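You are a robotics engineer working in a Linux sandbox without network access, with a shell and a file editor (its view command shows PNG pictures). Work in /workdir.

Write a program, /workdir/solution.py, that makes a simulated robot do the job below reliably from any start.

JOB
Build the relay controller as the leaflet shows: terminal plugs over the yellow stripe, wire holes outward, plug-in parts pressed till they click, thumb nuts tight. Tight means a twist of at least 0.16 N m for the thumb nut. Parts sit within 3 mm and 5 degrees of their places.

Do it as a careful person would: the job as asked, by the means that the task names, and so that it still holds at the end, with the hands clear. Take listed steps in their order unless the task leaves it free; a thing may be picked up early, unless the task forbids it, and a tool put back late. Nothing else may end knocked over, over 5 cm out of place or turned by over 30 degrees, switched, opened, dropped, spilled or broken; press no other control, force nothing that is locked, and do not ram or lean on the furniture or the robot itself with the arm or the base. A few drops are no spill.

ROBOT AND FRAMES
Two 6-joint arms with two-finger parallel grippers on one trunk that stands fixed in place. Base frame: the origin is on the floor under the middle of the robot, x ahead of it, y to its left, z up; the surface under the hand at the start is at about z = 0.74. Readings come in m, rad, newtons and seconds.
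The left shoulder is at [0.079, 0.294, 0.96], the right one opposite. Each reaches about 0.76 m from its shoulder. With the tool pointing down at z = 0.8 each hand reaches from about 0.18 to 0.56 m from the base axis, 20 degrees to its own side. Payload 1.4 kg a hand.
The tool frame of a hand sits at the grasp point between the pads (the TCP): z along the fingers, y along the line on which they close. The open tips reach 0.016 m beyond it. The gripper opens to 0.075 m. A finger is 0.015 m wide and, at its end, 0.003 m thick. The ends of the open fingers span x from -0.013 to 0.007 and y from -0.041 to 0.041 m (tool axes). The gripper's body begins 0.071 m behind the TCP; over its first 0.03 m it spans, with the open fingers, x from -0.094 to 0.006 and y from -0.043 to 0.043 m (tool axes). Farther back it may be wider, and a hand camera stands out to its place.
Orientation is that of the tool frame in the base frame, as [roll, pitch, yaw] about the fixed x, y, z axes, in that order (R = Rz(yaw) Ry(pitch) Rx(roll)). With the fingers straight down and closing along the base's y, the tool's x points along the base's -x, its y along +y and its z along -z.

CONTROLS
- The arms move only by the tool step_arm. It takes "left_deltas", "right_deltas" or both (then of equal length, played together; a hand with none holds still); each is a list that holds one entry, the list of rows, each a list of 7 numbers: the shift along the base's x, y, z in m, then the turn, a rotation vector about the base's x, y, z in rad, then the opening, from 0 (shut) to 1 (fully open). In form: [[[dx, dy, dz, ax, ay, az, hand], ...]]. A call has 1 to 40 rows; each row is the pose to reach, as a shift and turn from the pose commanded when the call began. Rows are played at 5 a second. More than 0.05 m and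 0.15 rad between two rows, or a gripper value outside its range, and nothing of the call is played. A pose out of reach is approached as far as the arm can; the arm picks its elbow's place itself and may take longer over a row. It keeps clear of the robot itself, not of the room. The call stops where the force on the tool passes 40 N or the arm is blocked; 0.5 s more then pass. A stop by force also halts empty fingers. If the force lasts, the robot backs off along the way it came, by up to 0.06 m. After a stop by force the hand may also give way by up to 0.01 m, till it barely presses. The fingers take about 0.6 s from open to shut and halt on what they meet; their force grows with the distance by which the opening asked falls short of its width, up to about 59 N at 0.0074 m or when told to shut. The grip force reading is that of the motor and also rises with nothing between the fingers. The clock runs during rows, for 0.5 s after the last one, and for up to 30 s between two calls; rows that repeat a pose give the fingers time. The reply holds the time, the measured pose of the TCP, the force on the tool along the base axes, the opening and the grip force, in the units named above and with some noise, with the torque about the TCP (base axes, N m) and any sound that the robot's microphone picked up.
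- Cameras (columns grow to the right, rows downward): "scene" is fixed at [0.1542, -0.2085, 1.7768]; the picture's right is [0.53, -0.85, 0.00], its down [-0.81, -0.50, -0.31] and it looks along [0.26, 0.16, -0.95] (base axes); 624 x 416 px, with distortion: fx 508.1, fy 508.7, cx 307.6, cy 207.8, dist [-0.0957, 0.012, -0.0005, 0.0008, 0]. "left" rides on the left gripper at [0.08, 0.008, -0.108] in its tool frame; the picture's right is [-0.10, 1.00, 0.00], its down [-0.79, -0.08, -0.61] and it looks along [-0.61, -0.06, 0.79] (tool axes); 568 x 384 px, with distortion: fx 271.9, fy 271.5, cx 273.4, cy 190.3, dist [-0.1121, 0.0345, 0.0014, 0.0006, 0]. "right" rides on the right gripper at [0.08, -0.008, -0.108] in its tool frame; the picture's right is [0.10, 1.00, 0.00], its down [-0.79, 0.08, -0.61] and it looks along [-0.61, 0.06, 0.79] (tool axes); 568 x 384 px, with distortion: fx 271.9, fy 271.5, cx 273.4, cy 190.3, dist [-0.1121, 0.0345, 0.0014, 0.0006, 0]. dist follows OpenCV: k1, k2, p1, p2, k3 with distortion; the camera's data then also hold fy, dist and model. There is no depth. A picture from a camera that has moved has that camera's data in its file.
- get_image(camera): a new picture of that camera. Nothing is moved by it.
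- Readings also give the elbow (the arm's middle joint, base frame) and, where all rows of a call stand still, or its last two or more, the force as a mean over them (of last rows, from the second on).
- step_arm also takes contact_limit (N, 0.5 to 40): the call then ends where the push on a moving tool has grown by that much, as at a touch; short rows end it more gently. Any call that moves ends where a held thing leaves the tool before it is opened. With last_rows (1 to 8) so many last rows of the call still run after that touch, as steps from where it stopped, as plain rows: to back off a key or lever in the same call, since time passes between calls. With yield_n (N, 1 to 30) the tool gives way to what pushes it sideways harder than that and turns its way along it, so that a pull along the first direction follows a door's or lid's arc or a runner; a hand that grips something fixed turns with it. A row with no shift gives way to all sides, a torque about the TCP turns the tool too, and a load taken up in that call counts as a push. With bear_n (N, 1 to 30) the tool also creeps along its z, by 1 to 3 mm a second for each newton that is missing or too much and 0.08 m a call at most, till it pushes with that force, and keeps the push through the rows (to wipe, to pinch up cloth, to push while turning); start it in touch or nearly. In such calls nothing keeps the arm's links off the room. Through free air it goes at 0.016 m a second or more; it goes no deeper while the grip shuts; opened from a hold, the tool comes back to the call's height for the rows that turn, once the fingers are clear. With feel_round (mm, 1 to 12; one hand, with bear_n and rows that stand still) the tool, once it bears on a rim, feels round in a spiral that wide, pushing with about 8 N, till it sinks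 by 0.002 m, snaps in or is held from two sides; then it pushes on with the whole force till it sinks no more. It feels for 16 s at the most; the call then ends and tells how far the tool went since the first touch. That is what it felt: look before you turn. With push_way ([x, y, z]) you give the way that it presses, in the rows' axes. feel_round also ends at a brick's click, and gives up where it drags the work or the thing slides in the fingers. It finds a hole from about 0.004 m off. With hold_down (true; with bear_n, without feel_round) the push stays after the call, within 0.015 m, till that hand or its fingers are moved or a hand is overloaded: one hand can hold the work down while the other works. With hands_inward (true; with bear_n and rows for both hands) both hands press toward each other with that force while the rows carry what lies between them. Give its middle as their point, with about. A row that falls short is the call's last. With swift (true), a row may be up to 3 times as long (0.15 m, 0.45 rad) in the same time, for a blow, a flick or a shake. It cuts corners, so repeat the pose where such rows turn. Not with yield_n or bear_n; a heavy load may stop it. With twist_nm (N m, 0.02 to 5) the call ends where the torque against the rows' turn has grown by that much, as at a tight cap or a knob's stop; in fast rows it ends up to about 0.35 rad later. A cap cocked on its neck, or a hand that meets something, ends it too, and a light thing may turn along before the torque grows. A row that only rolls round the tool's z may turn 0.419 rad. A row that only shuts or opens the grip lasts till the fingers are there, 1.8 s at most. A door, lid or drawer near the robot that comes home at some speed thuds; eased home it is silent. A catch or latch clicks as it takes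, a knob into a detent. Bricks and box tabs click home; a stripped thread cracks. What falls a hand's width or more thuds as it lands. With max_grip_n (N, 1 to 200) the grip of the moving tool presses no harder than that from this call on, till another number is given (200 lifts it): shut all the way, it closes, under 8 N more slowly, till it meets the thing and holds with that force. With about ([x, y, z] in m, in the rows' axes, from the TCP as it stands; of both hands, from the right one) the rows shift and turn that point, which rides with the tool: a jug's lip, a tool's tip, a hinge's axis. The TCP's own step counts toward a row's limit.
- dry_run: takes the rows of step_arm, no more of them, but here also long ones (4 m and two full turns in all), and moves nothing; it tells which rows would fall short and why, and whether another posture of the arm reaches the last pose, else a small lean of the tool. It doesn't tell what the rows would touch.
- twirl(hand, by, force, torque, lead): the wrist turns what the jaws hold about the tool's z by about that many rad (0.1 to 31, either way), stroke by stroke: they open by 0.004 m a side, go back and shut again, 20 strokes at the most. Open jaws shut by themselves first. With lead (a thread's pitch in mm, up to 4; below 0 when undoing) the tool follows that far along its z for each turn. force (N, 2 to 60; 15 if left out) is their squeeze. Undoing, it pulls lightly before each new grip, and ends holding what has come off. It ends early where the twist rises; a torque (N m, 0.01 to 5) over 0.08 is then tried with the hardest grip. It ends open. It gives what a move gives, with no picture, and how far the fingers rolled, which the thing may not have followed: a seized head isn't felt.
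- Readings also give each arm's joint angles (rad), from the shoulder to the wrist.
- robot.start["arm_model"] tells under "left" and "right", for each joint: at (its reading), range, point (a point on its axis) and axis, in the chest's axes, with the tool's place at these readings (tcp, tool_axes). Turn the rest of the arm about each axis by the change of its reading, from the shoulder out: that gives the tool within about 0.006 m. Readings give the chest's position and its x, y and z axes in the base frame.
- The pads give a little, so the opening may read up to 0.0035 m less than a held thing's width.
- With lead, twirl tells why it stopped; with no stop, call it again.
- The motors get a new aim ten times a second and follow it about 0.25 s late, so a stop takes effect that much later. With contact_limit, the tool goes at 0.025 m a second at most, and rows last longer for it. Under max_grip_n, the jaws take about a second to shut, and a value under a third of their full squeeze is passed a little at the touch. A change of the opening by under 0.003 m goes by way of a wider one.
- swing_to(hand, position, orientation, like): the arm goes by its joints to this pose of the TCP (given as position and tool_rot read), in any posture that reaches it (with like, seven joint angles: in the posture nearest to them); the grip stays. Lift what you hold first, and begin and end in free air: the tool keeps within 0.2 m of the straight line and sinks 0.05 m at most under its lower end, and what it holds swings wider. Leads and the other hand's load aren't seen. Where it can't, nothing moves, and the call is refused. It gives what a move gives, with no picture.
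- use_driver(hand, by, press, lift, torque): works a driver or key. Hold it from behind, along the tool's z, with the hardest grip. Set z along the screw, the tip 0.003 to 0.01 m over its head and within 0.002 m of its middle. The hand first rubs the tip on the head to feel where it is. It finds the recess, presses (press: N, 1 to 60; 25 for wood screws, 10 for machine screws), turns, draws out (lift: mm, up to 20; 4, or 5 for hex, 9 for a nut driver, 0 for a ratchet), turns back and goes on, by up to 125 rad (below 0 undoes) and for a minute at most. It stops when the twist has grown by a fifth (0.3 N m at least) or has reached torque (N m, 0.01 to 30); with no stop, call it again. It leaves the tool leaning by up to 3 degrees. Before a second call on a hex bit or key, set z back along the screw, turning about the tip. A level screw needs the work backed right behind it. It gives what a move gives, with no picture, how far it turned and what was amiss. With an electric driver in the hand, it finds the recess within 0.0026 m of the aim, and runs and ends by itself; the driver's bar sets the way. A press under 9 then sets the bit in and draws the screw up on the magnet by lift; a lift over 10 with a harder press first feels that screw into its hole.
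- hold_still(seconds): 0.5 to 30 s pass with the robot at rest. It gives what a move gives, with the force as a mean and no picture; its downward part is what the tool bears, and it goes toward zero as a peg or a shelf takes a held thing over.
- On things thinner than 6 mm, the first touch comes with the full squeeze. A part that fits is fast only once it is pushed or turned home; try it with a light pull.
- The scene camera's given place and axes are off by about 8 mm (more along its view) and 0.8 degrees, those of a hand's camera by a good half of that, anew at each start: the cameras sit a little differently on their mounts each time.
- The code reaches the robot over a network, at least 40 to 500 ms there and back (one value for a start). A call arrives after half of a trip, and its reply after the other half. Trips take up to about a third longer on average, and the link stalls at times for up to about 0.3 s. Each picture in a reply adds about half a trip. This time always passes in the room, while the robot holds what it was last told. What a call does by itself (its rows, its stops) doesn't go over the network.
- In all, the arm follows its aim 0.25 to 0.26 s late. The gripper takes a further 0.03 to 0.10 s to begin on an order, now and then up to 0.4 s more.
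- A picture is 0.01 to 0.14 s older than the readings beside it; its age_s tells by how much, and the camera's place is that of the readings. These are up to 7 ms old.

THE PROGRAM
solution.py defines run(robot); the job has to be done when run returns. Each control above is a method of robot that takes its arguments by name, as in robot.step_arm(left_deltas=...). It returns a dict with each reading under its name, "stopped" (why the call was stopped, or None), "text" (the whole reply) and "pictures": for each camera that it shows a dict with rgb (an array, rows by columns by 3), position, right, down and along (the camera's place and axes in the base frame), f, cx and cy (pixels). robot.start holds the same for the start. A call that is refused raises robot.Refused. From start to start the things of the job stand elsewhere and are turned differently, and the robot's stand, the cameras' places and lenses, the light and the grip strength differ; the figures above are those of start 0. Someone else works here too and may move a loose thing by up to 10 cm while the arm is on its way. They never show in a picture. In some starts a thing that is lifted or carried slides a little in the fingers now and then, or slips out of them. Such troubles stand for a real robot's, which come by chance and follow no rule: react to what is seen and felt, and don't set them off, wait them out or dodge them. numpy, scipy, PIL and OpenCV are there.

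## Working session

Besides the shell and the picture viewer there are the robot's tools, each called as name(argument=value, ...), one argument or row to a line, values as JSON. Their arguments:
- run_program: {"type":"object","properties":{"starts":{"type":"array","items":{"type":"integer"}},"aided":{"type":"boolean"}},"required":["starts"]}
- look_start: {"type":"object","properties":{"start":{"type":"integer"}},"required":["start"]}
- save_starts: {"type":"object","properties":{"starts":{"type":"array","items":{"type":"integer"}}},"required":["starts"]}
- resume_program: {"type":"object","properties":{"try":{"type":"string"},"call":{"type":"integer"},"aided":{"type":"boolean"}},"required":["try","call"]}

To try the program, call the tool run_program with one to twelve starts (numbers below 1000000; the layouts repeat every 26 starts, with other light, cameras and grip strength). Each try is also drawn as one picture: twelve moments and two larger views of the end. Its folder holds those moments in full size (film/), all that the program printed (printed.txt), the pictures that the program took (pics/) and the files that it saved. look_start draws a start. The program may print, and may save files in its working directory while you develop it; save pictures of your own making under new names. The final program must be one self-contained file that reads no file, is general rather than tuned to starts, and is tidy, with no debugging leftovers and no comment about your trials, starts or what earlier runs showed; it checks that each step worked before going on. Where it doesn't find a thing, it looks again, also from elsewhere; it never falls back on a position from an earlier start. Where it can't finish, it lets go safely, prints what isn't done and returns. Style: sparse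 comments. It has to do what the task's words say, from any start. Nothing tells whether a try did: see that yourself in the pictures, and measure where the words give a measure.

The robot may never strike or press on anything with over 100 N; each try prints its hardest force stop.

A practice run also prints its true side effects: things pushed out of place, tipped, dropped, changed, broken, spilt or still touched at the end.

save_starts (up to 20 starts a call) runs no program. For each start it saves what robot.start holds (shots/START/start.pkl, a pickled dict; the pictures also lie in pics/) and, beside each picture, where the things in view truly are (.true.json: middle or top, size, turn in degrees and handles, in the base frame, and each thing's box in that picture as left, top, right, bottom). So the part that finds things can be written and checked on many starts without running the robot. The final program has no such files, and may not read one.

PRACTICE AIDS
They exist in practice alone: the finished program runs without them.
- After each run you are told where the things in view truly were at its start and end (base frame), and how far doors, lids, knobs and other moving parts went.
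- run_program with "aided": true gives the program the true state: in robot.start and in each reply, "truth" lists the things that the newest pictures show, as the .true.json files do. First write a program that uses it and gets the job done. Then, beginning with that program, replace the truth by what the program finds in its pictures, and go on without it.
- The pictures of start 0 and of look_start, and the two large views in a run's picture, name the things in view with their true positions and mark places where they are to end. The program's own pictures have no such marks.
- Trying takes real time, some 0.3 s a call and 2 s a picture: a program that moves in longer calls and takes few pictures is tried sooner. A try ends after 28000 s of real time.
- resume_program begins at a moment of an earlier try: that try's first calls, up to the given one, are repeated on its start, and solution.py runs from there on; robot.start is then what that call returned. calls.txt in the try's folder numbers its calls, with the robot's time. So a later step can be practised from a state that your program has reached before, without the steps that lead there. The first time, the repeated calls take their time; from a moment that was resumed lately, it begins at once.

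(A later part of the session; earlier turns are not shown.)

```bash
cd /workdir; cat src/35_calib.py; sed -n 1,439p src/20_vision.py
```

```text
# ---------------------------------------------------------------- calibration

def match_mat(shot, guess, reach, turns):
    """The mat's pose, near the guess, that best explains the blue in a picture, and how well it does."""
    cell = 0.005
    xs, ys = np.arange(-0.15, 0.26, cell), np.arange(-0.44, 0.44, cell)
    X, Y = np.meshgrid(xs, ys, indexing="ij")
    pattern = np.where((X > -0.094) & (X < 0.204) & (abs(Y) < 0.388) & ((abs(X) > 0.075) | (abs(Y) > 0.106)), 1, -1)
    n = round(reach / cell)
    X, Y = np.meshgrid(*(a[0] + cell * np.arange(-n, len(a) + n) for a in (xs, ys)), indexing="ij")
    best = (-np.inf, guess)
    for angle in turns:
        T = guess @ turn(2, angle)
        uv = shot.project(apply(T, np.stack([X, Y, 0 * X], -1)))
        hsv = to_hsv(shot.colours(uv))
        evidence = (likeness(hsv, "mat") - 0.5 * likeness(hsv, "pale")) * shot.shows(uv)
        score = cv2.matchTemplate(np.float32(evidence), np.float32(pattern), cv2.TM_CCORR) / pattern.size
        i, j = np.unravel_index(score.argmax(), score.shape)
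        if score[i, j] > best[0]:
            best = (score[i, j], T @ shift((i - n) * cell, (j - n) * cell, 0))
    return best[1], best[0]


def gravity_torques(hand, q):
    frames = joint_frames(hand, q)
    places = [f[..., :3, 3] for f in frames]
    weights = [(1, 14.4, (places[1] + places[2]) / 2), (2, 9.6, (places[2] + places[3]) / 2),
               (3, 4.6, (places[3] + places[4]) / 2 + 0.03 * frames[3][..., :3, 2]),
               (5, 10.8, places[5] + 0.064 * frames[5][..., :3, 0])]
    torques = np.zeros(np.shape(q))
    for j in range(1, 5):
        arm = sum(w * (p - places[j]) for k, w, p in weights if k >= j)
        axis = frames[j][..., :3, JOINT_AXES[j]]
        torques[..., j] = arm[..., 0] * axis[..., 1] - arm[..., 1] * axis[..., 0]
    return torques


class Calibration:
    """Where the tool truly is, in the mat's frame, for given motor angles; learnt from the hand's pictures.

    The unknowns are the errors of the arm's foot and of its tool, the joints' offsets and their sag."""

    PRIOR = np.r_[np.zeros(18), 0, 0.001, 0, 0.008, 0.008, 0]
    DOUBT = np.r_[0.02, 0.02, 0.006, 0.015, 0.015, 0.03, [0.002] * 3, [0.006] * 3, [0.03] * 6,
                  1e-6, 0.002, 0.003, 0.006, 0.006, 1e-6]
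    PLAY = np.array([2.2, 1.2, 1.2, 1.5, 1.5, 1.5]) * 1e-3

    def __init__(self, hand, site):
        self.hand, self.site = hand, site
        self.x, self.doubt = self.PRIOR.copy(), np.diag(self.DOUBT ** 2)
        self.records = []

    def foot(self, x):
        at = pose(p=shoulder(self.hand))
        return inv(self.site) @ at @ nudge(x[:6]) @ inv(at)

    def bend(self, x, torques):
        return x[12:18] + x[18:] * torques + 0.0015 * np.tanh(torques / 0.05)

    def tool(self, q, x=None, torques=None):
        x = self.x if x is None else x
        torques = gravity_torques(self.hand, q) if torques is None else torques
        return self.foot(x) @ forward(self.hand, q + self.bend(x, torques)) @ nudge(x[6:12])

    def joints(self, T):
        q = inverse(self.hand, inv(self.foot(self.x)) @ T @ inv(nudge(self.x[6:12])))
        return q - self.bend(self.x, gravity_torques(self.hand, q))

    def slopes(self, q):
        torques = gravity_torques(self.hand, q)
        T = self.tool(q, self.x, torques)
        return T, np.stack([offset_of(self.tool(q, self.x + step, torques), T) for step in 1e-6 * np.eye(24)], -1) / 1e-6

    def joint_slopes(self, q):
        return offset_of(self.tool(q + 1e-6 * np.eye(6)), self.tool(q)).T / 1e-6

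    def scatter(self, q):
        J = self.joint_slopes(q) * self.PLAY
        return J @ J.T + spread(0.0002, 0.0005)

    def doubt_at(self, q):
        J = self.slopes(q)[1]
        return J @ self.doubt @ J.T + self.scatter(q)

    def learn(self, q, T, info):
        """Takes in a measured tool pose, unless a posture like it is on record."""
        if any(abs(q - known).max() < 0.12 for known, _, _ in self.records):
            return
        weight = np.linalg.solve(np.eye(6) + info @ self.scatter(q), info)
        self.records = self.records[-79:] + [(q, T, weight)]
        qs, poses, weights = map(np.array, zip(*self.records))
        prior = np.diag(self.DOUBT ** -2.0)
        for _ in range(3 if len(qs) < 6 else 1):
            predicted, J = self.slopes(qs)
            miss = offset_of(predicted, poses)
            strain = np.einsum("ni,nij,nj->n", miss, weights, miss) * (len(qs) >= 6)
            JW = np.einsum("nip,nij,n->pnj", J, weights, 1 / (1 + strain / 40)).reshape(24, -1)
            self.doubt = np.linalg.inv(JW @ J.reshape(-1, 24) + prior)
            self.x = self.x - self.doubt @ (JW @ miss.ravel() + prior @ (self.x - self.PRIOR))


def lever(arm):
    """Maps a shift and turn about one point to the same about a point this far from it."""
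    A = np.eye(6)
    A[:3, 3:] = np.cross(np.eye(3), arm).T
    return A


class HandCamera:
    def __init__(self, calibration, mount):
        self.calibration, self.nominal, self.mount = calibration, mount, mount
        self.gain = np.full(3, 1 / 255, np.float32)

    def find_mount(self, pictures):
        """Finds how the camera sits on the hand from pictures of the open fingers."""
        shots = [shot_at(Shot(picture), self.nominal) for picture in pictures]
        for shot in shots:
            shot.balance()
        fingers = [(Fingers(FULL_OPENING), np.eye(4))]
        starts = [self.nominal @ nudge(np.r_[step, 0, 0, 0]) for step in 0.005 * np.r_[[0 * EX], np.eye(3), -np.eye(3)]]
        fits = [fit_camera([shot_at(s, start) for s in shots], fingers, (24, 12, 6, 3), spread(0.006, 0.004))
                for start in starts]
        rough = pose(self.nominal[:3, :3], max(fits, key=lambda fit: fit[2])[0][:3, 3])
        self.mount, _, share = fit_camera([shot_at(s, rough) for s in shots], fingers, (5, 3, 2, 1.5), spread(0.01, 0.008))
        return share

    def locate(self, picture, q, width, scenery, others):
        """The picture as a Shot whose pose is fitted to the scenery in it."""
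        calibration, shot = self.calibration, Shot(picture)
        tool = calibration.tool(q)
        shot.T = tool @ self.mount
        shot.blocked = gripper_mask(shot, self.mount, width)
        if not shot.balance(MAT_POINTS):
            shot.gain = self.gain
        self.gain = shot.gain
        to_camera = lever(shot.eye - tool[:3, 3])
        doubt = to_camera @ calibration.doubt_at(q) @ to_camera.T
        blur = shot.focal[0] * np.sqrt(np.trace(doubt[:3, :3]) / 0.2 ** 2 + np.trace(doubt[3:, 3:]))
        reaches = [r for r in (30, 18, 10, 6) if r < 2.2 * blur] + [4, 2]
        predicted = shot.T
        if not calibration.records:
            shot.T = inv(match_mat(shot, np.eye(4), 0.08, np.arange(-8, 9, 2) * DEG)[0]) @ shot.T
        camera, info, shot.share = fit_camera([shot], scenery, reaches, 2 * doubt, others, 1.3 * reaches[0])
        if shot.share > 0.35:
            shot.T = camera
            calibration.learn(q, camera @ inv(self.mount), to_camera.T @ info @ to_camera)
        else:
            shot.T = predicted
        shot.tool = shot.T @ inv(self.mount)
        return shot


# ---------------------------------------------------------------- colours

GAMMA = 2.0
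MAT_RGB = np.array([0.43, 0.59, 0.73], np.float32)
# Soft bounds of hue (degrees), saturation and value, once the picture is balanced on the mat.
COLOURS = {
    "mat": ((192, 199, 213, 219), (0.16, 0.27, 0.55, 0.68), (0.25, 0.42, 9, 10)),
    "pale": (None, (-1, 0, 0.17, 0.3), (0.27, 0.42, 9, 10)),
    "white": (None, (-1, 0, 0.15, 0.3), (0.55, 0.72, 9, 10)),
    "nylon": (None, (-1, 0, 0.15, 0.28), (0.22, 0.36, 9, 10)),
    "metal": (None, (-1, 0, 0.25, 0.45), (-2, -1, 9, 10)),
    "black": (None, (-2, -1, 2, 3), (-1, 0, 0.13, 0.25)),
    "dark": (None, (-1, 0, 0.5, 0.85), (-1, 0, 0.36, 0.55)),
    "red": ((-28, -15, 6, 12), (0.3, 0.45, 1, 2), (0.12, 0.22, 9, 10)),
    "orange": ((8, 14, 27, 33), (0.25, 0.42, 1, 2), (0.14, 0.25, 9, 10)),
    "amber": ((28, 34, 54, 66), (0.18, 0.34, 1, 2), (0.16, 0.28, 9, 10)),
    "green": ((85, 110, 160, 178), (0.1, 0.24, 1, 2), (0.08, 0.16, 9, 10)),
    "navy": ((211, 218, 240, 258), (0.3, 0.45, 1, 2), (0.1, 0.2, 9, 10)),
    "any": (None, (-2, -1, 2, 3), (-2, -1, 9, 10)),
}
COLOUR_NAMES = list(COLOURS)


def likeness(hsv, colour):
    hue, sat, val = COLOURS[colour]
    band = (0, 1, 1, 0)
    out = np.interp(hsv[..., 1], sat, band) * np.interp(hsv[..., 2], val, band)
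    if hue:
        out *= np.interp(wrap(hsv[..., 0] - hue[1], 360) + hue[1], hue, band)
    return out


def to_hsv(rgb):
    flat = np.ascontiguousarray(rgb, np.float32).reshape(1, -1, 3)
    return cv2.cvtColor(flat, cv2.COLOR_RGB2HSV).reshape(rgb.shape) if flat.size else rgb


def likeness_each(hsv, colour_ids):
    out = np.zeros(hsv.shape[:-1])
    for c in np.unique(colour_ids):
        out[colour_ids == c] = likeness(hsv[colour_ids == c], COLOUR_NAMES[c])
    return out


# ---------------------------------------------------------------- shapes

def box(xs, ys, zs, colour, outside="any", weight=1.0):
    """A block between bounds in mm; a single number stands for that far to both sides."""
    bounds = np.array([(-b, b) if np.isscalar(b) else sorted(b) for b in (xs, ys, zs)], float) * MM
    return dict(middle=bounds.mean(1), half=np.diff(bounds)[:, 0] / 2, axis=-1,
                colour=colour, outside=outside, weight=weight)


def rod(a, b, radius, span, colour, outside="any", weight=1.0, axis=2):
    bounds = [(a - radius, a + radius), (b - radius, b + radius)]
    bounds.insert(axis, span)
    return dict(box(*bounds, colour, outside, weight), axis=axis)


class Shape:
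    """Blocks and rods with sample points along their edges; flat ones are markings."""

    def __init__(self, solids, spacing):
        self.middle, self.half, self.axis, self.weight = (
            np.array([s[key] for s in solids]) for key in ("middle", "half", "axis", "weight"))
        self.colour, self.outside = (
            np.array([COLOUR_NAMES.index(s[key]) for s in solids]) for key in ("colour", "outside"))
        self.thick = self.half.min(1) > 0
        self.low, self.high = (self.middle - self.half).min(0), (self.middle + self.half).max(0)
        rows = [(i, *row) for i in range(len(solids)) if self.weight[i] > 0 for row in self.edge_rows(i, spacing * MM)]
        self.owner, self.at, self.along, self.side_a, self.side_b, self.curved = map(np.array, zip(*rows))
        self.centre, self.size = (self.low + self.high) / 2, self.high - self.low
        self.corners = np.array(list(itertools.product(*zip(self.low, self.high))))

    def hull(self, i, grow):
        return self.middle[i] + np.array(list(itertools.product((1, -1), repeat=3))) * (self.half[i] + grow)

    def facing(self, i):
        k = np.argmin(self.half[i])
        return np.eye(3)[k] * (1 if self.middle[i, k] >= 0 else -1)

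    def edge_rows(self, i, spacing):
        half, axis, eye = self.half[i], self.axis[i], np.eye(3)

        def stations(k):
            n = max(1, round(2 * half[k] / spacing))
            return (2 * np.arange(n) + 1) / n - 1 if half[k] > 0 else []

        def ends(k):
            return (-1, 1) if half[k] > 0 else (self.facing(i)[k],)

        if axis < 0:
            for k in range(3):
                a, b = (k + 1) % 3, (k + 2) % 3
                for t, sa, sb in itertools.product(stations(k), ends(a), ends(b)):
                    yield t * eye[k] + sa * eye[a] + sb * eye[b], eye[k], sa * eye[a], sb * eye[b], 0
            return
        a, b = eye[(axis + 1) % 3], eye[(axis + 2) % 3]
        n = max(8, round(2 * np.pi * (half @ a) / spacing))
        for angle, end in itertools.product(np.arange(n) * 2 * np.pi / n, ends(axis)):
            out = np.cos(angle) * a + np.sin(angle) * b
            yield out + end * eye[axis], np.cross(eye[axis], out), end * eye[axis], out, 0
        for t, side in itertools.product(stations(axis), (-1, 1)):
            yield t * eye[axis], eye[axis], a, a, side

    def entry(self, eye, rays, grow=0.0):
        """For each ray and solid, the share of the ray after which it enters; inf for a miss."""
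        middle, half, axis = self.middle[self.thick], self.half[self.thick] + grow, self.axis[self.thick]
        origin, way = (eye - middle) / half, rays[:, None] / half + 1e-12
        t1, t2 = (-1 - origin) / way, (1 - origin) / way
        near, far = np.minimum(t1, t2).max(-1), np.maximum(t1, t2).min(-1)
        for i in np.flatnonzero(axis >= 0):
            o, w = np.delete(origin[i], axis[i]), np.delete(way[:, i], axis[i], 1)
            a, b = (w * w).sum(1), w @ o
            root = np.sqrt(np.maximum(b * b - a * (o @ o - 1), 0))
            near[:, i], far[:, i] = np.maximum(near[:, i], (-b - root) / a), np.minimum(far[:, i], (root - b) / a)
        return np.where((near < far) & (far > 0), near, np.inf)

    def hides(self, eye, points, grow=0.0):
        rays = points - eye
        return self.entry(eye, rays, grow).min(1) < 1 - (0.0007 + 2 * grow) / norm(rays)

    def edges(self, eye):
        """The visible edge samples: solid, point, direction, outward side, whether on the solid's outline."""
        at, a, b = self.at.copy(), self.side_a.copy(), self.side_b.copy()
        middle, half = self.middle[self.owner], self.half[self.owner]
        c = self.curved != 0
        a[c] = b[c] = unit(np.cross(self.along[c], eye - middle[c])) * self.curved[c, None]
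        at[c] += a[c]
        points = middle + at * half
        view = unit(eye - points)
        cos_a, cos_b = (a * view).sum(1), (b * view).sum(1)
        flat = ~self.thick[self.owner]
        face = np.where((np.abs(a) * half).sum(1) == 0, cos_a, cos_b)
        seen = np.where(flat, face > 0.2, c | (np.maximum(cos_a, cos_b) > 0.05))
        outline = flat | c | (np.minimum(cos_a, cos_b) <= 0)
        seen &= outline | (np.minimum(cos_a, cos_b) > 0.15)
        out = (a + b) * (half > 0)
        k = np.flatnonzero(seen)
        k = k[~self.hides(eye, points[k])]
        return self.owner[k], points[k], self.along[k], out[k], outline[k]


class Paint:
    """Sample points on a shape's surface, with the colour that each should show."""

    def __init__(self, shape, spacing):
        rows = [(i, *row) for i in range(len(shape.half)) for row in self.patches(shape, i, spacing * MM)]
        owner, points, normals, areas = map(np.array, zip(*rows))
        keep = shape.colour[owner] != COLOUR_NAMES.index("any")
        for i, (middle, half, axis) in enumerate(zip(shape.middle, shape.half, shape.axis)):
            at = (points + 0.1 * MM * normals - middle) / (half + (0 if shape.thick[i] else 0.7 * MM))
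            inside = (abs(at).max(1) < 1) & (axis < 0 or norm(np.delete(at, axis, 1)) < 1)
            keep &= ~inside | (owner == i) | (~shape.thick[i] & (owner > i))
        self.points, self.normals, self.areas = points[keep], normals[keep], areas[keep]
        self.colours = shape.colour[owner[keep]]
        self.marks = (~shape.thick & (shape.outside != COLOUR_NAMES.index("any")))[owner[keep]]

    @staticmethod
    def patches(shape, i, spacing):
        middle, half, axis, eye = shape.middle[i], shape.half[i], shape.axis[i], np.eye(3)
        n = np.maximum(1, np.rint(2 * half / spacing)).astype(int)
        stations, step = [(2 * np.arange(m) + 1) / m - 1 for m in n], 2 * half / n
        for normal in (np.r_[eye, -eye] if shape.thick[i] else [shape.facing(i)]):
            k = np.argmax(abs(normal))
            a, b = (k + 1) % 3, (k + 2) % 3
            for u, v in itertools.product(stations[a], stations[b]):
                if axis < 0 or (k == axis and u * u + v * v < 0.9):
                    yield middle + (normal + u * eye[a] + v * eye[b]) * half, normal, step[a] * step[b]
        if axis >= 0 and shape.thick[i]:
            a, b = (axis + 1) % 3, (axis + 2) % 3
            for angle, t in itertools.product(np.arange(3 * n[a]) * 2 * np.pi / (3 * n[a]), stations[axis]):
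                normal = np.cos(angle) * eye[a] + np.sin(angle) * eye[b]
                yield middle + (normal + t * eye[axis]) * half, normal, step[a] * step[axis]

    def score(self, shots, poses, others=()):
        """For each pose, the area in pixels with the right colour, and all the area in view."""
        world = self.points @ np.swapaxes(poses[:, :3, :3], 1, 2) + poses[:, None, :3, 3]
        normals = self.normals @ np.swapaxes(poses[:, :3, :3], 1, 2)
        areas = self.areas * np.where(self.marks, 0.2, 1)
        telling = (self.colours != COLOUR_NAMES.index("nylon")) | (normals[..., 2] > 0.5)
        right, seen = np.zeros((2, len(poses)))
        for shot in shots:
            view = shot.eye - world
            distance = norm(view)
            facing = (view * normals).sum(-1) / distance
            i, k = np.nonzero((facing > 0.15) & telling)
            uv = shot.project(world[i, k])
            area = areas[k] * facing[i, k] * (shot.focal[0] / distance[i, k]) ** 2 * shot.sees(world[i, k], others, uv)
            seen += np.bincount(i, area, len(poses))
            for colour in np.unique(self.colours):
                m = self.colours[k] == colour
                right += np.bincount(i[m], area[m] * shot.like(COLOUR_NAMES[colour], uv[m]), len(poses))
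        return right, seen

    def contrast(self, shots, T, others=()):
        """How clearly the markings in view differ from the faces that bear them; below 0 if they don't."""
        world, normals = apply(T, self.points), self.normals @ T[:3, :3].T
        total = weight = 0
        for shot in shots:
            view = shot.eye - world
            facing = (unit(view) * normals).sum(1)
            seen, rgb = (facing > 0.3) & shot.sees(world, others), shot.colours(shot.project(world))
            alike = 0.4 + 0.6 * likeness_each(to_hsv(rgb), self.colours)
            for normal in np.unique(self.normals[self.marks & seen], axis=0):
                face = seen & (self.normals @ normal > 0.99)
                mark, plain = face & self.marks, face & ~self.marks
                if plain.sum() >= 3:
                    ground = np.median(rgb[plain], 0)
                    area = (self.areas * facing * (shot.focal[0] / norm(view)) ** 2)[mark].sum()
                    differs = np.minimum(norm(rgb[mark] - ground) / (0.05 + ground.max()), 0.5)
                    total += area * ((differs * alike[mark]).mean() - 0.11)
                    weight += area
        return total / (weight + 10)

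    def rating(self, shots, T, others=()):
        right, seen = self.score(shots, T[None], others)
        return right[0] / (seen[0] + 20) * (1 + 1.5 * self.contrast(shots, T, others))


# ---------------------------------------------------------------- pictures

class Shot:
    """A picture with its camera's pose; blocked marks the pixels that show the gripper."""

    def __init__(self, picture):
        self.raw = picture["rgb"]
        self.gain = np.full(3, 1 / 255, np.float32)
        self.focal = np.array([picture["f"], picture.get("fy", picture["f"])])
        self.centre = np.array([picture["cx"], picture["cy"]])
        self.dist = np.array(picture.get("dist", np.zeros(5)), float)
        axes = np.column_stack([picture["right"], picture["down"], picture["along"]])
        self.T = pose(Rotation.from_matrix(axes).as_matrix(), picture["position"])
        self.blocked = np.zeros(self.raw.shape[:2], bool)
        self.layers = {}

    @property
    def eye(self):
        return self.T[:3, 3]

    def pixels(self, local):
        xy = local[..., :2] / np.maximum(local[..., 2:], 1e-3)
        r2 = np.minimum((xy ** 2).sum(-1, keepdims=True), 4)
        k1, k2, p1, p2, k3 = self.dist
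        skew = 2 * xy * (xy @ [p2, p1])[..., None] + r2 * [p2, p1]
        return (xy * (1 + r2 * (k1 + r2 * (k2 + r2 * k3))) + np.clip(skew, -1, 1)) * self.focal + self.centre

    def project(self, points):
        return self.pixels(apply(inv(self.T), points))

    def rays(self, uv):
        K = np.array([[self.focal[0], 0, self.centre[0]], [0, self.focal[1], self.centre[1]], [0, 0, 1]])
        xy = cv2.undistortPoints(np.reshape(uv, (-1, 1, 2)).astype(float), K, self.dist)[:, 0]
        return unit(np.c_[xy, np.ones(len(xy))]) @ self.T[:3, :3].T

    def on_level(self, uv, z):
        rays = self.rays(uv)
        return self.eye + rays * ((z - self.eye[2]) / np.minimum(rays[:, 2:], -1e-3))

    def shows(self, uv, border=3):
        h, w = self.blocked.shape
        u, v = np.rint(uv[..., 0]).astype(int), np.rint(uv[..., 1]).astype(int)
        inside = (u >= border) & (u < w - border) & (v >= border) & (v < h - border)
        return inside & ~self.blocked[v.clip(0, h - 1), u.clip(0, w - 1)]

    def sees(self, points, others=(), uv=None):
        seen = self.shows(self.project(points) if uv is None else uv)
        for shape, T in others:
            ray, gap = unit(points[seen] - self.eye), apply(T, shape.centre) - self.eye
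            near = seen.copy()
            near[seen] = gap @ gap - (ray @ gap) ** 2 < shape.size @ shape.size / 4
            if near.any():
                back = inv(T)
                seen[near] = ~shape.hides(apply(back, self.eye), apply(back, points[near]), 0.0007)
        return seen

    def without(self, hulls):
        """The same picture with these convex bodies blocked."""
        mask = np.uint8(self.blocked)
        for hull in hulls:
            local = apply(inv(self.T), (hull[:, None] + hull).reshape(-1, 3) / 2)
            local = local[local[:, 2] > 0.5 * norm(local[:, :2])]
            if len(local) > 2:
                cv2.fillConvexPoly(mask, cv2.convexHull(np.int32(np.rint(self.pixels(local)))), 1)
        view = copy.copy(self)
        view.blocked = mask > 0
        return view

    def like(self, colour, uv):
        if colour not in self.layers:
            self.layers[colour] = np.uint8(255 * self.layer(colour))
        h, w = self.blocked.shape
        u, v = np.rint(uv[..., 0]).astype(int), np.rint(uv[..., 1]).astype(int)
        return self.layers[colour][v.clip(0, h - 1), u.clip(0, w - 1)] / 255

    def layer(self, colour):
        hsv = self.hsv()
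        layer = likeness(hsv, colour)
        if colour == "nylon":
            # Nylon has the table's colour, so it also has to stand out from what is round it.
            grey = hsv[..., 2] * (1 - hsv[..., 1])
            size = 2 * round(0.012 * self.focal[0] / max(self.eye[2], 0.12)) + 3
            diagonal = np.eye(size, dtype=np.uint8)
            lines = (diagonal, diagonal[::-1].copy(), np.ones((1, size), np.uint8), np.ones((size, 1), np.uint8))
            ground = np.max([cv2.morphologyEx(grey, cv2.MORPH_OPEN, line) for line in lines], 0)
            layer *= np.interp(grey / (ground + 0.03), (1.0, 1.25), (0, 1))
        return layer

    def colours(self, uv):
        grid = np.float32(uv).reshape(len(uv), -1, 2)
        found = cv2.remap(self.raw, grid, None, cv2.INTER_LINEAR, borderMode=cv2.BORDER_REPLICATE)
        return found.reshape(uv.shape[:-1] + (3,)) * self.gain

    def hsv(self):
        return to_hsv(cv2.GaussianBlur(self.raw, (0, 0), 0.6) * self.gain)

    def balance(self, points=None):
        """Scales the colours so that the mat gets its known colour; False if too little of it shows."""
        if points is None:
            rgb = self.raw[::4, ::4].reshape(-1, 3).astype(np.float32)
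        else:
            uv = self.project(points)
            rgb = (self.colours(uv) / self.gain)[self.shows(uv)]
        hue, sat, val = to_hsv(rgb).T
        blue = (abs(hue - 208) < 22) & (sat > 0.22) & (sat < 0.65) & (val > 50)
        if blue.sum() < 25:
            return False
        self.gain = MAT_RGB / np.median(rgb[blue], 0)
        return True


class Matches:
    """Edge samples of a shape, each paired with the edge that the picture shows across it."""

    def __init__(self, shot, shape, T, reach, others=()):
        self.shot = shot
        owner, points, along, out, outline = shape.edges(apply(inv(T), shot.eye))
        world = apply(T, points)
        uv = shot.project(world)
        tangent = unit(shot.project(world + 1e-4 * along @ T[:3, :3].T) - uv)
        normal = tangent[:, ::-1] * [1, -1]
        normal *= np.sign(((shot.project(world + 1e-4 * out @ T[:3, :3].T) - uv) * normal).sum(1))[:, None]
        keep = shot.sees(world, others, uv)
        self.owner, self.points, self.normal, self.outline, uv, tangent = (
            a[keep] for a in (owner, points, normal, outline, uv, tangent))
        self.worth = shape.weight[self.owner] * np.where(self.outline, 1, 0.5)
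        self.target, self.weight = uv, np.zeros(len(uv))
        if len(uv):
            self.search(shape, uv, tangent, reach)

    def search(self, shape, uv, tangent, reach):
        steps = np.arange(-np.ceil(reach) - 3, np.ceil(reach) + 4)
        line = uv[:, None] + steps[:, None] * self.normal[:, None]
        rgb = sum(self.shot.colours(line + t * tangent[:, None]) for t in (-1, 0, 1)) / 3
        slope = norm(rgb[:, 2:] - rgb[:, :-2])
        before, here, after = slope[:, 1:-3], slope[:, 2:-2], slope[:, 3:-1]
        hsv = to_hsv(rgb)
        inner = likeness_each(hsv, shape.colour[self.owner])
        outer = likeness_each(hsv, np.where(self.outline, shape.outside[self.owner], shape.colour[self.owner]))
        fit = np.maximum(inner[:, 1:-5], inner[:, 2:-4]) * np.maximum(outer[:, 5:-1], outer[:, 6:])
        fit *= 1 - 0.5 * inner[:, 6:] * self.outline[:, None]
        contrast = here / (0.15 + rgb[:, 3:-3].max(-1))
        quality = fit * contrast ** 2 / (contrast ** 2 + 0.01) * (here >= before) * (here > after)
        quality *= self.shot.shows(line[:, 3:-3])
        best = np.argmax(quality * np.exp(-0.7 * (steps[3:-3] / reach) ** 2), 1)
        k = np.arange(len(uv)), best
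        light = rgb[k[0][:, None], best[:, None] + np.arange(1, 6)] ** GAMMA
        before, here, after = norm(light[:, 2:] - light[:, :-2]).T
        offset = steps[3:-3][best] + np.clip(0.5 * (after - before) / np.maximum(2 * here - after - before, 1e-6), -1, 1)
        self.weight = np.where(quality[k] > 0.1, np.minimum(1.5 * quality[k], 1), 0) * self.worth
        self.target = uv + np.where(self.weight > 0, offset, 0)[:, None] * self.normal

    def misses(self, T, camera=None):
        local = apply(inv(self.shot.T if camera is None else camera) @ T, self.points)
        return ((self.shot.pixels(local) - self.target) * self.normal).sum(1)

    def slopes(self, T, about, camera=None):
        """How the misses grow as the shape shifts and turns about a point, in base axes."""
        back = inv(self.shot.T if camera is None else camera)
        world = apply(T, self.points)
        local = apply(back, world)
        moved = self.shot.pixels(local[:, None] + 1e-5 * back[:3, :3].T) - self.shot.pixels(local)[:, None]
        grad = (moved * self.normal[:, None]).sum(-1) / 1e-5
        return np.c_[grad, np.cross(world - about, grad)]

    def support(self, T, camera=None):
        return (self.weight * np.exp(-0.5 * self.misses(T, camera) ** 2)).sum()


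def robust(misses, scale):
    return 1 / (1 + (misses / scale) ** 2) ** 2


def spread(shifts, turns):
    return np.diag(np.r_[np.broadcast_to(shifts, 3), np.broadcast_to(turns, 3)] ** 2)


def fit_camera(shots, scenery, reaches, doubt, others=(), least=5):
    """Fits the pose that these pictures share to shapes at known poses.

    Gives the pose, the information that the pictures hold on it, and the share of the edges found."""
    start = camera = shots[0].T
    prior = np.linalg.inv(doubt)
    for reach in reaches:
        found = [(Matches(shot_at(shot, camera), shape, T, reach, [*others, *(o for o in scenery if o[1] is not T)]), T)
                 for shape, T in scenery for shot in shots]
        for _ in range(3):
            J = -np.vstack([m.slopes(T, camera[:3, 3], camera) for m, T in found])
            misses = np.concatenate([m.misses(T, camera) for m, T in found])
            w = np.concatenate([m.weight for m, _ in found]) * robust(misses, 0.5 + 0.35 * reach)
            info = J.T @ (J * w[:, None])
            pull = J.T @ (w * misses) + prior @ offset_of(camera, start)
            camera = moved_by(camera, -np.linalg.solve(info + prior, pull))
    matched = sum(m.support(T, camera) for m, T in found)
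    return camera, info, matched / (sum(m.worth.sum() for m, _ in found) + least)


def fit_pose(shots, shape, T, reaches, doubt, others=(), prior=None):
    """Fits a shape's pose to the edges in the pictures; gives it with the share of the edges found."""
    to_centre = pose(p=shape.centre)
    start, pull = (T if prior is None else prior) @ to_centre, np.linalg.inv(doubt)
    for reach in reaches:
        found = [Matches(shot, shape, T, reach, others) for shot in shots]
        for _ in range(2):
            centre = T @ to_centre
            J = np.vstack([m.slopes(T, centre[:3, 3]) for m in found])
            misses = np.concatenate([m.misses(T) for m in found])
            w = np.concatenate([m.weight for m in found]) * robust(misses, 0.5 + 0.35 * reach)
            step = np.linalg.solve(J.T @ (J * w[:, None]) + pull, J.T @ (w * misses) + pull @ offset_of(centre, start))
            T = moved_by(centre, -step) @ inv(to_centre)
    return T, sum(m.support(T) for m in found) / (sum(m.worth.sum() for m in found) + 5)


def shot_at(shot, camera):
    view = copy.copy(shot)
    view.T = camera
    return view
```

```bash
cd /workdir; grep -n -A8 '==== thumb' runs/012_start11/trace.txt | head -30 | cut -c1-220; grep -E 'started|back|stroke|final' runs/012_start11/trace.txt | head -90 | cut -c1-200
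```

```text
295: 479  847.3 530 ==== thumb nut left 0.182 0.011 <149.7 343.9 -0.0 | 0.0 -0.0 121.3> <149.7 343.9 18.5 | -180.0 -0.0 106.3>
296- 481  850.5 532 track 0.709 1.053 [0.2 -0.5 -0.0 0.0 0.0 -0.2]
297- 482  852.8 532 down [0.9 -0.3 -0.0]
298- 483  852.8 534 track 0.689 0.917 [0.0 0.0 -0.0 0.0 0.0 -0.1]
299- 483  852.8 534 miss [0.2 -0.3 -0.3]
300- 484  855.0 534 gripped 21.900 23.600
301- 485  855.0 536 sense 0.716 0.731 1.238 [-0.5 0.1 -0.0 0.0 0.2 -0.0] <150.0 343.0 -0.0 | -0.3 -0.2 120.9>
302- 485  855.0 536 goal <52.5 80.0 59.6 | 0.0 0.0 -105.0> 0.121 <114.0 120.0 0.0 | 0.0 0.0 -105.0> 4.229
303- 487  861.3 538 sense 0.557 0.695 1.058 [0.0 -0.0 -0.0 -0.0 0.1 0.0] <52.0 80.7 85.3 | 0.1 -0.2 -74.8>
--
355: 570 1055.8 625 ==== thumb nut right 0.244 0.011 <114.9 -49.0 -0.0 | 0.0 -0.0 177.4> <114.9 -49.0 18.5 | -180.0 -0.0 117.4>
356- 575 1064.9 630 track 0.670 0.878 [-0.1 0.2 -0.0 0.0 0.0 -0.0]
357- 576 1067.1 630 down [0.1 -1.9 -0.7]
358- 577 1067.1 632 track 0.605 0.826 [0.1 -0.0 0.0 -0.0 0.0 0.0]
359- 577 1067.1 632 miss [1.4 -1.5 -1.5]
360- 578 1069.3 632 gripped 21.600 23.600
361- 579 1069.3 634 sense 0.647 0.632 0.958 [0.4 -0.1 -0.0 -0.0 -0.1 0.0] <111.7 -50.8 -0.0 | 0.2 -0.3 177.3>
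362- 579 1069.3 634 goal <52.5 -80.0 59.6 | 0.0 0.0 180.0> 0.155 <-22.0 -152.0 0.0 | -0.0 0.0 -120.0> 4.288
363- 581 1076.8 636 sense 0.669 0.537 0.960 [-0.0 0.1 1.0 -0.0 -0.2 -0.0] <50.6 -81.5 81.1 | 0.2 0.6 29.9>
--
403: 648 1241.1 706 ==== thumb nut left 0.747 0.011 <219.7 135.1 -8.0 | 0.0 -0.0 -142.1> <217.4 135.4 10.3 | -180.0 15.0 172.9>
404- 653 1250.9 711 track 0.729 0.920 [-0.1 -0.2 -0.0 -0.0 0.0 0.1]
405- 654 1253.2 711 down [-1.0 0.6 -0.9]
406- 655 1253.2 713 track 0.658 0.825 [-0.0 0.1 -0.0 0.0 0.0 -0.1]
407- 655 1253.2 713 miss [-0.0 -1.3 -0.6]
408- 656 1255.5 713 gripped 23.000 23.600
409- 657 1255.5 715 sense 0.665 0.501 0.963 [0.6 -0.1 -0.2 0.0 0.0 -0.0] <219.2 133.7 -7.8 | 0.0 0.1 -142.0>
410- 657 1255.5 715 goal <-52.5 -80.0 59.6 | 0.0 0.0 180.0> 0.507 <114.0 120.0 0.2 | 0.0 0.0 -120.0> 4.398
411- 659 1259.4 717 sense 0.592 0.727 1.102 [0.0 0.2 -0.1 -0.0 0.4 0.0] <-54.0 -80.6 81.5 | -0.4 -0.0 -74.9>
--
 492  875.5 540 started <52.2 80.2 64.6 | -0.2 0.0 50.7> <51.0 79.9 68.0 | 0.3 0.2 50.6> 
 495  881.1 546 back [-0.2 0.5 -1.8 0.1 0.3 -0.0] 64.327
 497  888.2 546 stroke 240 21.900 [-0.5 1.1 -2.9 0.3 0.2 0.6] [4.2 -14.8 11.3 -2.7 -0.8 16.0] [-12.0 -11.0 9.0] 
 500  893.8 552 back [-0.7 -0.4 -1.0 -0.1 0.1 0.1] 63.864
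 502  900.9 552 stroke 240 21.900 [-0.7 1.4 -1.7 0.3 -0.1 0.6] [5.0 -8.8 6.5 0.3 -3.3 17.0] [0.0 9.0 6.0] 
 505  906.4 557 back [-1.1 -0.8 -1.3 0.0 0.1 0.0] 63.318
 507  913.5 557 stroke 240 21.900 [-0.4 1.4 -2.0 0.4 0.0 0.6] [4.5 -11.2 9.0 -1.1 -3.4 17.0] [-5.0 2.0 7.0] 
 510  919.1 562 back [-1.2 -1.1 -1.4 -0.1 0.1 -0.2] 62.768
 512  926.2 562 stroke 240 21.900 [-1.2 1.1 -2.1 0.2 0.1 0.6] [4.7 -9.5 6.5 -0.7 -0.2 16.7] [-8.0 1.0 3.0] 
 515  931.8 567 back [-1.4 -0.5 -1.5 -0.1 0.1 -0.0] 62.294
 517  938.8 567 stroke 240 21.900 [-0.9 0.8 -2.3 0.3 0.4 0.5] [4.2 -14.9 14.8 -8.8 1.5 14.8] [-11.0 -10.0 9.0] 
 520  944.4 573 back [-0.5 -0.4 -1.6 -0.2 0.0 -0.1] 61.737
 522  951.6 573 stroke 240 21.900 [-0.9 1.0 -1.9 0.2 0.1 0.3] [4.8 -8.8 6.3 -0.3 -1.8 12.4] [14.0 8.0 8.0] 
 525  957.1 578 back [-0.7 -0.6 -1.2 -0.0 0.3 0.1] 61.240
 527  964.2 578 stroke 240 21.900 [-1.3 1.1 -2.0 0.3 0.3 0.7] [4.9 -12.2 11.6 -7.0 -1.3 18.0] [-8.0 -6.0 3.0] 
 530  969.8 583 back [-0.1 -0.7 -1.7 -0.1 0.3 -0.1] 60.816
 532  976.9 583 stroke 240 21.900 [-0.5 1.4 -2.1 0.3 -0.0 0.8] [4.4 -10.6 8.0 0.3 -3.8 20.6] [-12.0 -1.0 3.0] 
 535  982.4 588 back [-0.8 -0.2 -1.1 -0.1 0.0 0.2] 60.298
 537  989.5 588 stroke 240 23.200 [-1.0 0.9 -1.9 0.1 0.0 0.6] [4.5 -7.7 4.6 2.6 0.4 16.7] [-7.0 -5.0 13.0] 
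 540  995.1 594 back [-0.9 -0.3 -1.0 -0.2 -0.0 0.0] 60.120
 542 1003.1 594 stroke 240 23.200 [3.4 3.1 -2.8 0.6 -0.9 1.0] [0.8 -13.7 6.3 15.1 -14.1 19.4] [10.0 5.0 14.0] 
 545 1008.7 599 back [-0.6 -0.5 -1.0 -0.2 0.0 0.0] 60.355
 547 1016.2 599 stroke 240 23.200 [-0.7 1.1 -2.9 0.3 0.2 0.8] [4.2 -14.5 11.1 -2.4 -0.3 19.9] [-2.0 -6.0 15.0] 
 550 1021.8 604 back [-0.8 -0.5 -1.7 0.0 0.1 -0.2] 60.290
 552 1029.0 604 stroke 240 23.200 [-0.1 1.4 -2.6 0.2 0.2 1.3] [2.4 -14.8 13.3 -3.0 0.8 26.0] [-7.0 -4.0 19.0] 
 556 1036.1 604 final 0.020 -0.004 [-0.4 -1.2 2.0 -1.3 1.6 16.1] [-1.0 6.0 8.0] 
 557 1037.3 604 final 0.040 -0.009 [-0.9 -0.4 2.8 -1.2 2.1 30.0] [8.0 -11.0 20.0] 
 558 1038.5 604 final 0.060 -0.017 [-2.2 -2.6 6.5 -3.7 2.3 40.8] [1.0 -28.0 27.0] 
 559 1039.8 604 final 0.090 -0.044 [-2.6 -5.1 10.1 -6.3 2.3 43.8] [2.0 -24.0 30.0] 
 560 1040.9 604 final 0.120 -0.071 [-2.4 -6.7 13.0 -8.6 3.2 46.5] [2.0 -25.0 29.0] 
 561 1042.1 604 final 0.160 -0.106 [-3.9 -6.9 12.5 -7.7 4.6 50.0] [5.0 -13.0 30.0] 
 562 1043.3 604 final 0.200 -0.151 [-3.7 -6.0 11.4 -7.2 5.5 45.1] [12.0 -19.0 38.0] 
 563 1044.6 604 final 0.300 -0.246 [-3.5 -6.4 11.6 -5.9 6.6 50.1] [9.0 -30.0 37.0] 
 564 1045.9 604 final 0.450 -0.384 [-5.1 -7.8 15.2 -7.4 7.3 60.4] [6.0 -28.0 43.0] 
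 565 1047.3 604 final 0.700 -0.625 [-6.1 -4.6 10.5 -0.6 12.3 69.1] [-4.0 -14.0 56.0] 
 586 1090.8 638 started <51.5 -78.9 64.0 | 0.0 -0.0 160.8> <50.7 -80.1 65.4 | 0.3 -0.3 160.7> 
 589 1096.3 644 back [-0.9 1.2 -1.5 -0.3 0.2 0.1] 64.659
 591 1103.4 644 stroke 240 21.900 [-1.5 -3.7 -2.5 -0.9 0.3 0.5] [5.6 -8.9 8.5 -10.8 1.3 16.8] [-9.0 9.0 8.0] 
 594 1108.9 650 back [-0.8 -0.7 -2.2 -0.3 0.3 -0.0] 64.265
 596 1116.1 650 stroke 240 21.900 [-1.5 -2.4 -2.6 -0.7 0.2 0.2] [4.0 -8.7 7.0 -6.8 3.9 9.9] [-9.0 10.0 8.0] 
 599 1121.7 655 back [-0.3 -0.1 -2.0 -0.3 0.3 -0.1] 63.652
 601 1128.7 655 stroke 240 21.900 [-2.1 -0.3 -2.9 -0.4 0.3 0.4] [0.9 -11.1 9.4 -5.6 -5.2 8.8] [2.0 -16.0 7.0] 
 604 1134.4 660 back [-1.0 -0.5 -2.5 -0.2 0.2 0.1] 63.219
 606 1141.5 660 stroke 240 22.100 [-1.9 -2.3 -3.0 -0.6 0.2 0.4] [4.2 -7.8 3.6 -3.2 -1.7 13.3] [1.0 -6.0 5.0] 
 609 1147.1 665 back [-0.6 -0.5 -1.9 -0.1 0.3 0.1] 62.660
 611 1154.3 665 stroke 240 23.000 [-1.6 -1.3 -3.3 -0.7 0.1 0.5] [1.7 -10.4 7.0 -3.2 0.9 11.8] [7.0 -18.0 6.0] 
 614 1159.8 670 back [-1.4 -0.1 -1.7 -0.1 0.3 -0.1] 62.192
 616 1167.0 670 stroke 240 23.200 [-1.8 -1.7 -2.5 -0.6 0.4 0.4] [3.4 -10.9 11.2 -10.2 -2.8 12.5] [1.0 -20.0 7.0] 
 619 1172.8 676 back [-1.0 -0.3 -2.3 -0.1 0.3 -0.1] 61.516
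 621 1179.9 676 stroke 240 23.200 [-1.9 -1.2 -3.3 -0.6 0.3 0.6] [2.3 -12.1 9.9 -6.3 -1.6 14.9] [-3.0 12.0 9.0] 
 624 1185.6 681 back [-1.7 -1.3 -2.7 -0.3 0.2 -0.1] 61.078
 626 1192.8 681 stroke 240 21.900 [-1.1 -1.0 -3.6 -0.5 0.4 0.5] [3.4 -15.6 14.0 -7.6 4.7 13.1] [-7.0 -13.0 7.0] 
 629 1198.5 686 back [-0.5 1.1 -1.8 -0.1 -0.0 -0.1] 60.646
 631 1206.1 686 stroke 240 23.200 [-1.7 -1.1 -2.7 -0.6 0.2 1.4] [2.5 -12.1 12.2 -6.6 4.2 28.8] [3.0 -9.0 17.0] 
 634 1211.8 691 back [-1.7 -1.1 -2.5 -0.3 0.2 0.0] 60.297
 636 1219.4 691 stroke 240 23.500 [-1.5 2.3 -3.0 0.3 -0.1 1.4] [0.3 -10.6 5.9 9.8 -5.8 26.8] [-2.0 8.0 15.0] 
 640 1226.5 691 final 0.020 -0.003 [0.0 -2.2 3.6 -1.7 -0.6 16.5] [-3.0 11.0 10.0] 
 641 1227.7 691 final 0.040 -0.009 [-0.3 -2.1 4.5 -1.6 -0.5 30.7] [17.0 2.0 21.0] 
 642 1228.9 691 final 0.060 -0.019 [-1.0 -3.5 7.0 -2.5 -0.7 40.0] [26.0 -7.0 22.0] 
 643 1230.2 691 final 0.090 -0.050 [-0.0 -1.4 3.0 1.0 0.8 39.5] [15.0 3.0 25.0] 
 664 1273.2 719 started <-51.8 -78.7 65.7 | 0.1 -0.4 60.3> <-51.9 -78.5 68.5 | 0.3 -0.4 60.4> 
 667 1279.0 725 back [-0.7 0.7 -2.5 -0.0 0.2 -0.1] 65.413
 669 1286.2 725 stroke 240 22.700 [-0.4 1.5 -3.8 0.4 -0.0 0.5] [5.3 -14.0 7.3 0.4 -1.4 15.2] [-1.0 2.0 8.0] 
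 672 1291.7 730 back [-1.1 -1.3 -1.5 -0.1 0.2 -0.2] 64.732
 674 1298.7 730 stroke 240 21.900 [1.6 1.5 -2.5 0.5 -0.1 0.4] [1.9 -15.0 14.5 -5.4 -3.6 11.3] [-15.0 1.0 8.0] 
 677 1304.3 736 back [-0.3 0.4 -2.1 -0.1 0.1 0.0] 64.428
 679 1311.3 736 stroke 240 21.900 [-0.7 1.4 -3.0 0.7 0.1 0.8] [6.3 -17.3 16.6 -10.9 -2.8 21.4] [-18.0 -5.0 9.0] 
 682 1317.0 741 back [-0.9 0.2 -2.2 -0.0 0.2 0.1] 63.864
 684 1324.2 741 stroke 240 21.900 [-0.6 1.8 -2.7 0.6 0.1 0.4] [5.5 -14.0 12.2 -8.1 -3.0 14.8] [-3.0 10.0 11.0] 
 687 1329.8 746 back [-0.8 -0.0 -1.5 -0.1 0.1 -0.1] 63.406
 689 1337.1 746 stroke 240 21.900 [-0.0 1.5 -2.1 0.5 0.1 0.7] [4.4 -13.6 14.2 -8.3 -2.4 17.9] [-11.0 -3.0 8.0] 
 692 1342.7 751 back [-1.1 -0.5 -1.4 -0.1 0.1 0.2] 62.883
 694 1349.9 751 stroke 240 21.900 [0.8 1.4 -1.9 0.6 -0.1 0.5] [3.8 -15.4 18.0 -11.3 -5.5 13.6] [-18.0 4.0 9.0] 
 697 1355.5 756 back [-1.2 -0.2 -1.3 -0.1 0.2 -0.1] 62.479
 699 1362.5 756 stroke 240 21.900 [0.7 1.4 -2.2 0.7 0.2 0.6] [3.0 -17.9 21.3 -14.7 -2.4 15.4] [6.0 1.0 11.0] 
 702 1368.1 762 back [-1.9 -0.7 -1.5 0.0 0.2 0.0] 61.860
 704 1375.4 762 stroke 240 21.900 [0.5 1.3 -2.3 0.5 0.0 0.4] [3.7 -14.3 14.6 -7.4 -2.0 13.0] [-17.0 -6.0 9.0] 
 707 1381.5 767 back [-0.9 -0.2 -2.0 -0.0 0.1 0.1] 61.335
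 709 1388.8 767 stroke 240 22.700 [-1.2 1.0 -3.0 0.4 0.0 0.2] [7.0 -12.0 7.7 -1.6 -0.3 13.0] [-8.0 3.0 11.0] 
 712 1394.3 772 back [-1.3 -0.3 -1.4 -0.1 0.1 0.2] 60.946
 714 1401.7 772 stroke 240 22.700 [-1.1 1.1 -2.8 0.5 0.2 0.5] [6.4 -14.6 13.4 -8.0 0.4 16.5] [11.0 15.0 4.0] 
 717 1407.3 777 back [-1.4 -0.8 -1.6 -0.0 0.1 0.1] 60.929
 719 1414.3 777 stroke 240 0.000 [-17.5 -4.3 -3.4 -0.4 3.4 8.9] [-0.0 0.6 -0.6 0.3 0.1 0.2] [-6.0 -4.0 -6.0] 
 722 1420.2 782 back [2.4 0.8 -2.6 -0.5 0.5 0.0] 61.246
 724 1427.1 782 stroke 240 10.000 [-13.3 -8.8 -3.4 -0.4 2.8 25.1] [-0.2 0.3 0.1 -0.7 0.0 -0.2] [8.0 0.0 -1.0] 
 727 1433.3 787 back [2.4 1.3 -1.9 -0.7 0.5 0.7] 60.983
 729 1438.9 787 stroke 240 15.900 [9.9 -11.9 -2.4 -2.8 0.7 119.4] [0.1 -0.5 0.9 -0.7 0.0 -0.2] [-3.0 5.0 -5.0] 
 732 1446.0 793 back [-2.5 2.3 -0.7 -0.8 0.3 0.8] 60.980
 734 1451.1 793 stroke 240 9.500 [16.4 -9.1 -5.8 -4.9 1.1 143.8] [0.1 -0.4 -0.1 -0.4 -0.5 -0.3] [-5.0 -8.0 -2.0] 
 737 1458.3 798 back [-4.7 4.3 2.0 -0.9 0.6 0.4] 60.960
```

```bash
cd /workdir; ls runs/012_start11 | head -20; grep -n -E 'CUT|MISHAP' runs/012_start*/trace.txt | cut -c1-260 | awk -F: '{c[$1]++; if (c[$1]<=4) print}'; grep -c CUT runs/012_start*/trace.txt
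```

```text
calls.txt
film
film.png
log.pkl
pics
printed.txt
solution.py
trace.txt
runs/012_start11/trace.txt:34:  93  161.2 114 MISHAP the short spacer isn't where it was
runs/012_start11/trace.txt:40: 103  177.9 125 MISHAP the short spacer isn't where it was
runs/012_start11/trace.txt:131: 226  392.9 262 MISHAP the relay isn't where it was
runs/012_start11/trace.txt:137: 237  415.4 274 MISHAP the relay isn't where it was
runs/012_start16/trace.txt:64: 123  186.9 147 MISHAP the short spacer isn't where it was
runs/012_start16/trace.txt:72: 136  209.7 162 MISHAP the short spacer isn't where it was
runs/012_start16/trace.txt:76: 143  222.8 170 MISHAP the short spacer isn't where it was
runs/012_start16/trace.txt:80: 150  235.7 178 MISHAP the short spacer isn't where it was
runs/012_start19/trace.txt:20:  72  127.6 090 MISHAP the short spacer isn't where it was
runs/012_start19/trace.txt:57: 134  229.9 161 CUT None  short by 0.005 m and 0.0 rad) right joints allow a turn about the tool's z of: [2.269, -2.094] chest position: [0.0002, 0.0002, 0.9601] chest axes: [[1.0, 0.0, 0.0], [0.0, 1.0, 0.0], [0.0, 0.0, 1.0]]
runs/012_start19/trace.txt:60: 137  233.0 164 CUT None  short by 0.007 m and 0.0 rad) right joints allow a turn about the tool's z of: [2.269, -2.094] chest position: [0.0002, 0.0002, 0.9601] chest axes: [[1.0, 0.0, 0.0], [0.0, 1.0, 0.0], [0.0, 0.0, 1.0]]
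runs/012_start19/trace.txt:63: 140  236.1 167 CUT None  short by 0.006 m and 0.0 rad) right joints allow a turn about the tool's z of: [2.269, -2.094] chest position: [0.0002, 0.0002, 0.9601] chest axes: [[1.0, 0.0, 0.0], [0.0, 1.0, 0.0], [0.0, 0.0, 1.0]]
runs/012_start2/trace.txt:119: 215  301.9 247 MISHAP the relay isn't where it was
runs/012_start2/trace.txt:319: 509  783.2 556 CUT stopped in row 15 (left hand): the held thing left the tool; the commanded pose is now the measured one osition: [-0.0002, 0.0001, 0.96] chest axes: [[1.0, 0.0, 0.0], [0.0, 1.0, 0.0], [0.0, 0.0, 1.0]] stopped i
runs/012_start2/trace.txt:339: 546  836.7 596 MISHAP the thumb nut isn't where it was
runs/012_start2/trace.txt:454: 744 1277.8 798 CUT None ; short by 0.003 m and 0.0 rad) right joints allow a turn about the tool's z of: [0.873, -1.571] chest position: [-0.0002, 0.0001, 0.96] chest axes: [[1.0, 0.0, 0.0], [0.0, 1.0, 0.0], [0.0, 0.0, 1.0]]
runs/012_start21/trace.txt:37:  91  133.7 112 MISHAP the short spacer isn't where it was
runs/012_start21/trace.txt:394: 603 1092.9 659 CUT stopped in row 14 (left hand): the held thing left the tool; the commanded pose is now the measured one on: [-0.0, -0.0002, 0.96] chest axes: [[1.0, 0.0, -0.0001], [0.0, 1.0, 0.0], [0.0001, 0.0, 1.0]] stopped 
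runs/012_start21/trace.txt:452: 694 1280.9 753 CUT stopped in row 12 (right hand): the held thing left the tool; the commanded pose is now the measured one n: [-0.0, -0.0002, 0.96] chest axes: [[1.0, -0.0001, 0.0], [0.0001, 1.0, 0.0], [0.0, 0.0, 1.0]] stopped 
runs/012_start21/trace.txt:456: 699 1293.0 758 CUT stopped in row 13 (right hand): the held thing left the tool; the commanded pose is now the measured one position: [-0.0, -0.0002, 0.96] chest axes: [[1.0, 0.0, 0.0], [0.0, 1.0, 0.0], [0.0, 0.0, 1.0]] stopped 
runs/012_start0/trace.txt:0
runs/012_start11/trace.txt:17
runs/012_start16/trace.txt:0
runs/012_start19/trace.txt:28
runs/012_start2/trace.txt:6
runs/012_start21/trace.txt:8
```

```bash
cd /workdir; grep -h -E 'press' runs/012_start{0,11,19}/trace.txt | cut -c1-140 | head -60
```

```text
 159  251.7 184 press 10 [-1.2 -0.8 3.0 0.1 -0.2 -0.3] heard: snap
 177  285.9 204 press 10 [0.5 -0.8 1.6 -0.2 0.0 0.2] heard: snap
 215  344.7 246 press 10 [-0.7 -0.1 2.1 0.5 0.1 -0.1] heard: snap
 237  383.0 270 press 10 [1.7 -0.6 1.1 0.0 -0.4 0.0] heard: snap
 258  415.5 292 press 10 [0.6 0.2 1.2 0.2 -0.1 -0.0] heard: snap
 277  445.4 312 press 10 [0.1 0.7 3.0 -0.2 -0.0 0.2] heard: snap
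 198  342.2 229 press 10 [-0.8 -0.2 1.7 -0.2 0.1 -0.3] heard: snap
 218  378.9 251 press 10 [-0.3 0.1 0.7 -0.2 -0.1 0.0] heard: snap
 319  572.0 360 press 10 [-0.5 0.1 2.7 -0.2 -0.1 0.0] heard: snap
 337  602.5 379 press 10 [0.6 -0.1 1.6 -0.2 -0.4 0.1] heard: snap
 355  636.8 398 press 10 [0.3 -0.1 1.1 -0.2 -0.5 -0.1] heard: snap
 373  669.3 417 press 10 [1.1 0.1 1.5 -0.3 -0.5 -0.1] heard: snap
 214  361.4 248 press 10 [-1.1 0.6 1.9 0.1 -0.2 0.1] heard: snap
 232  393.1 268 press 10 [-1.3 0.5 1.5 -0.1 -0.0 -0.2] heard: snap
 256  436.2 293 press 10 [-0.1 -1.0 2.2 -0.5 0.1 0.1] heard: snap
 283  486.3 322 press 10 [-0.1 -0.9 1.6 -0.3 -0.1 -0.3] heard: snap
 301  521.5 342 press 10 [1.6 0.7 2.3 -0.2 -0.1 0.1] heard: snap
 319  555.0 361 press 10 [-0.3 -0.4 1.4 -0.4 0.2 0.1] heard: snap
```

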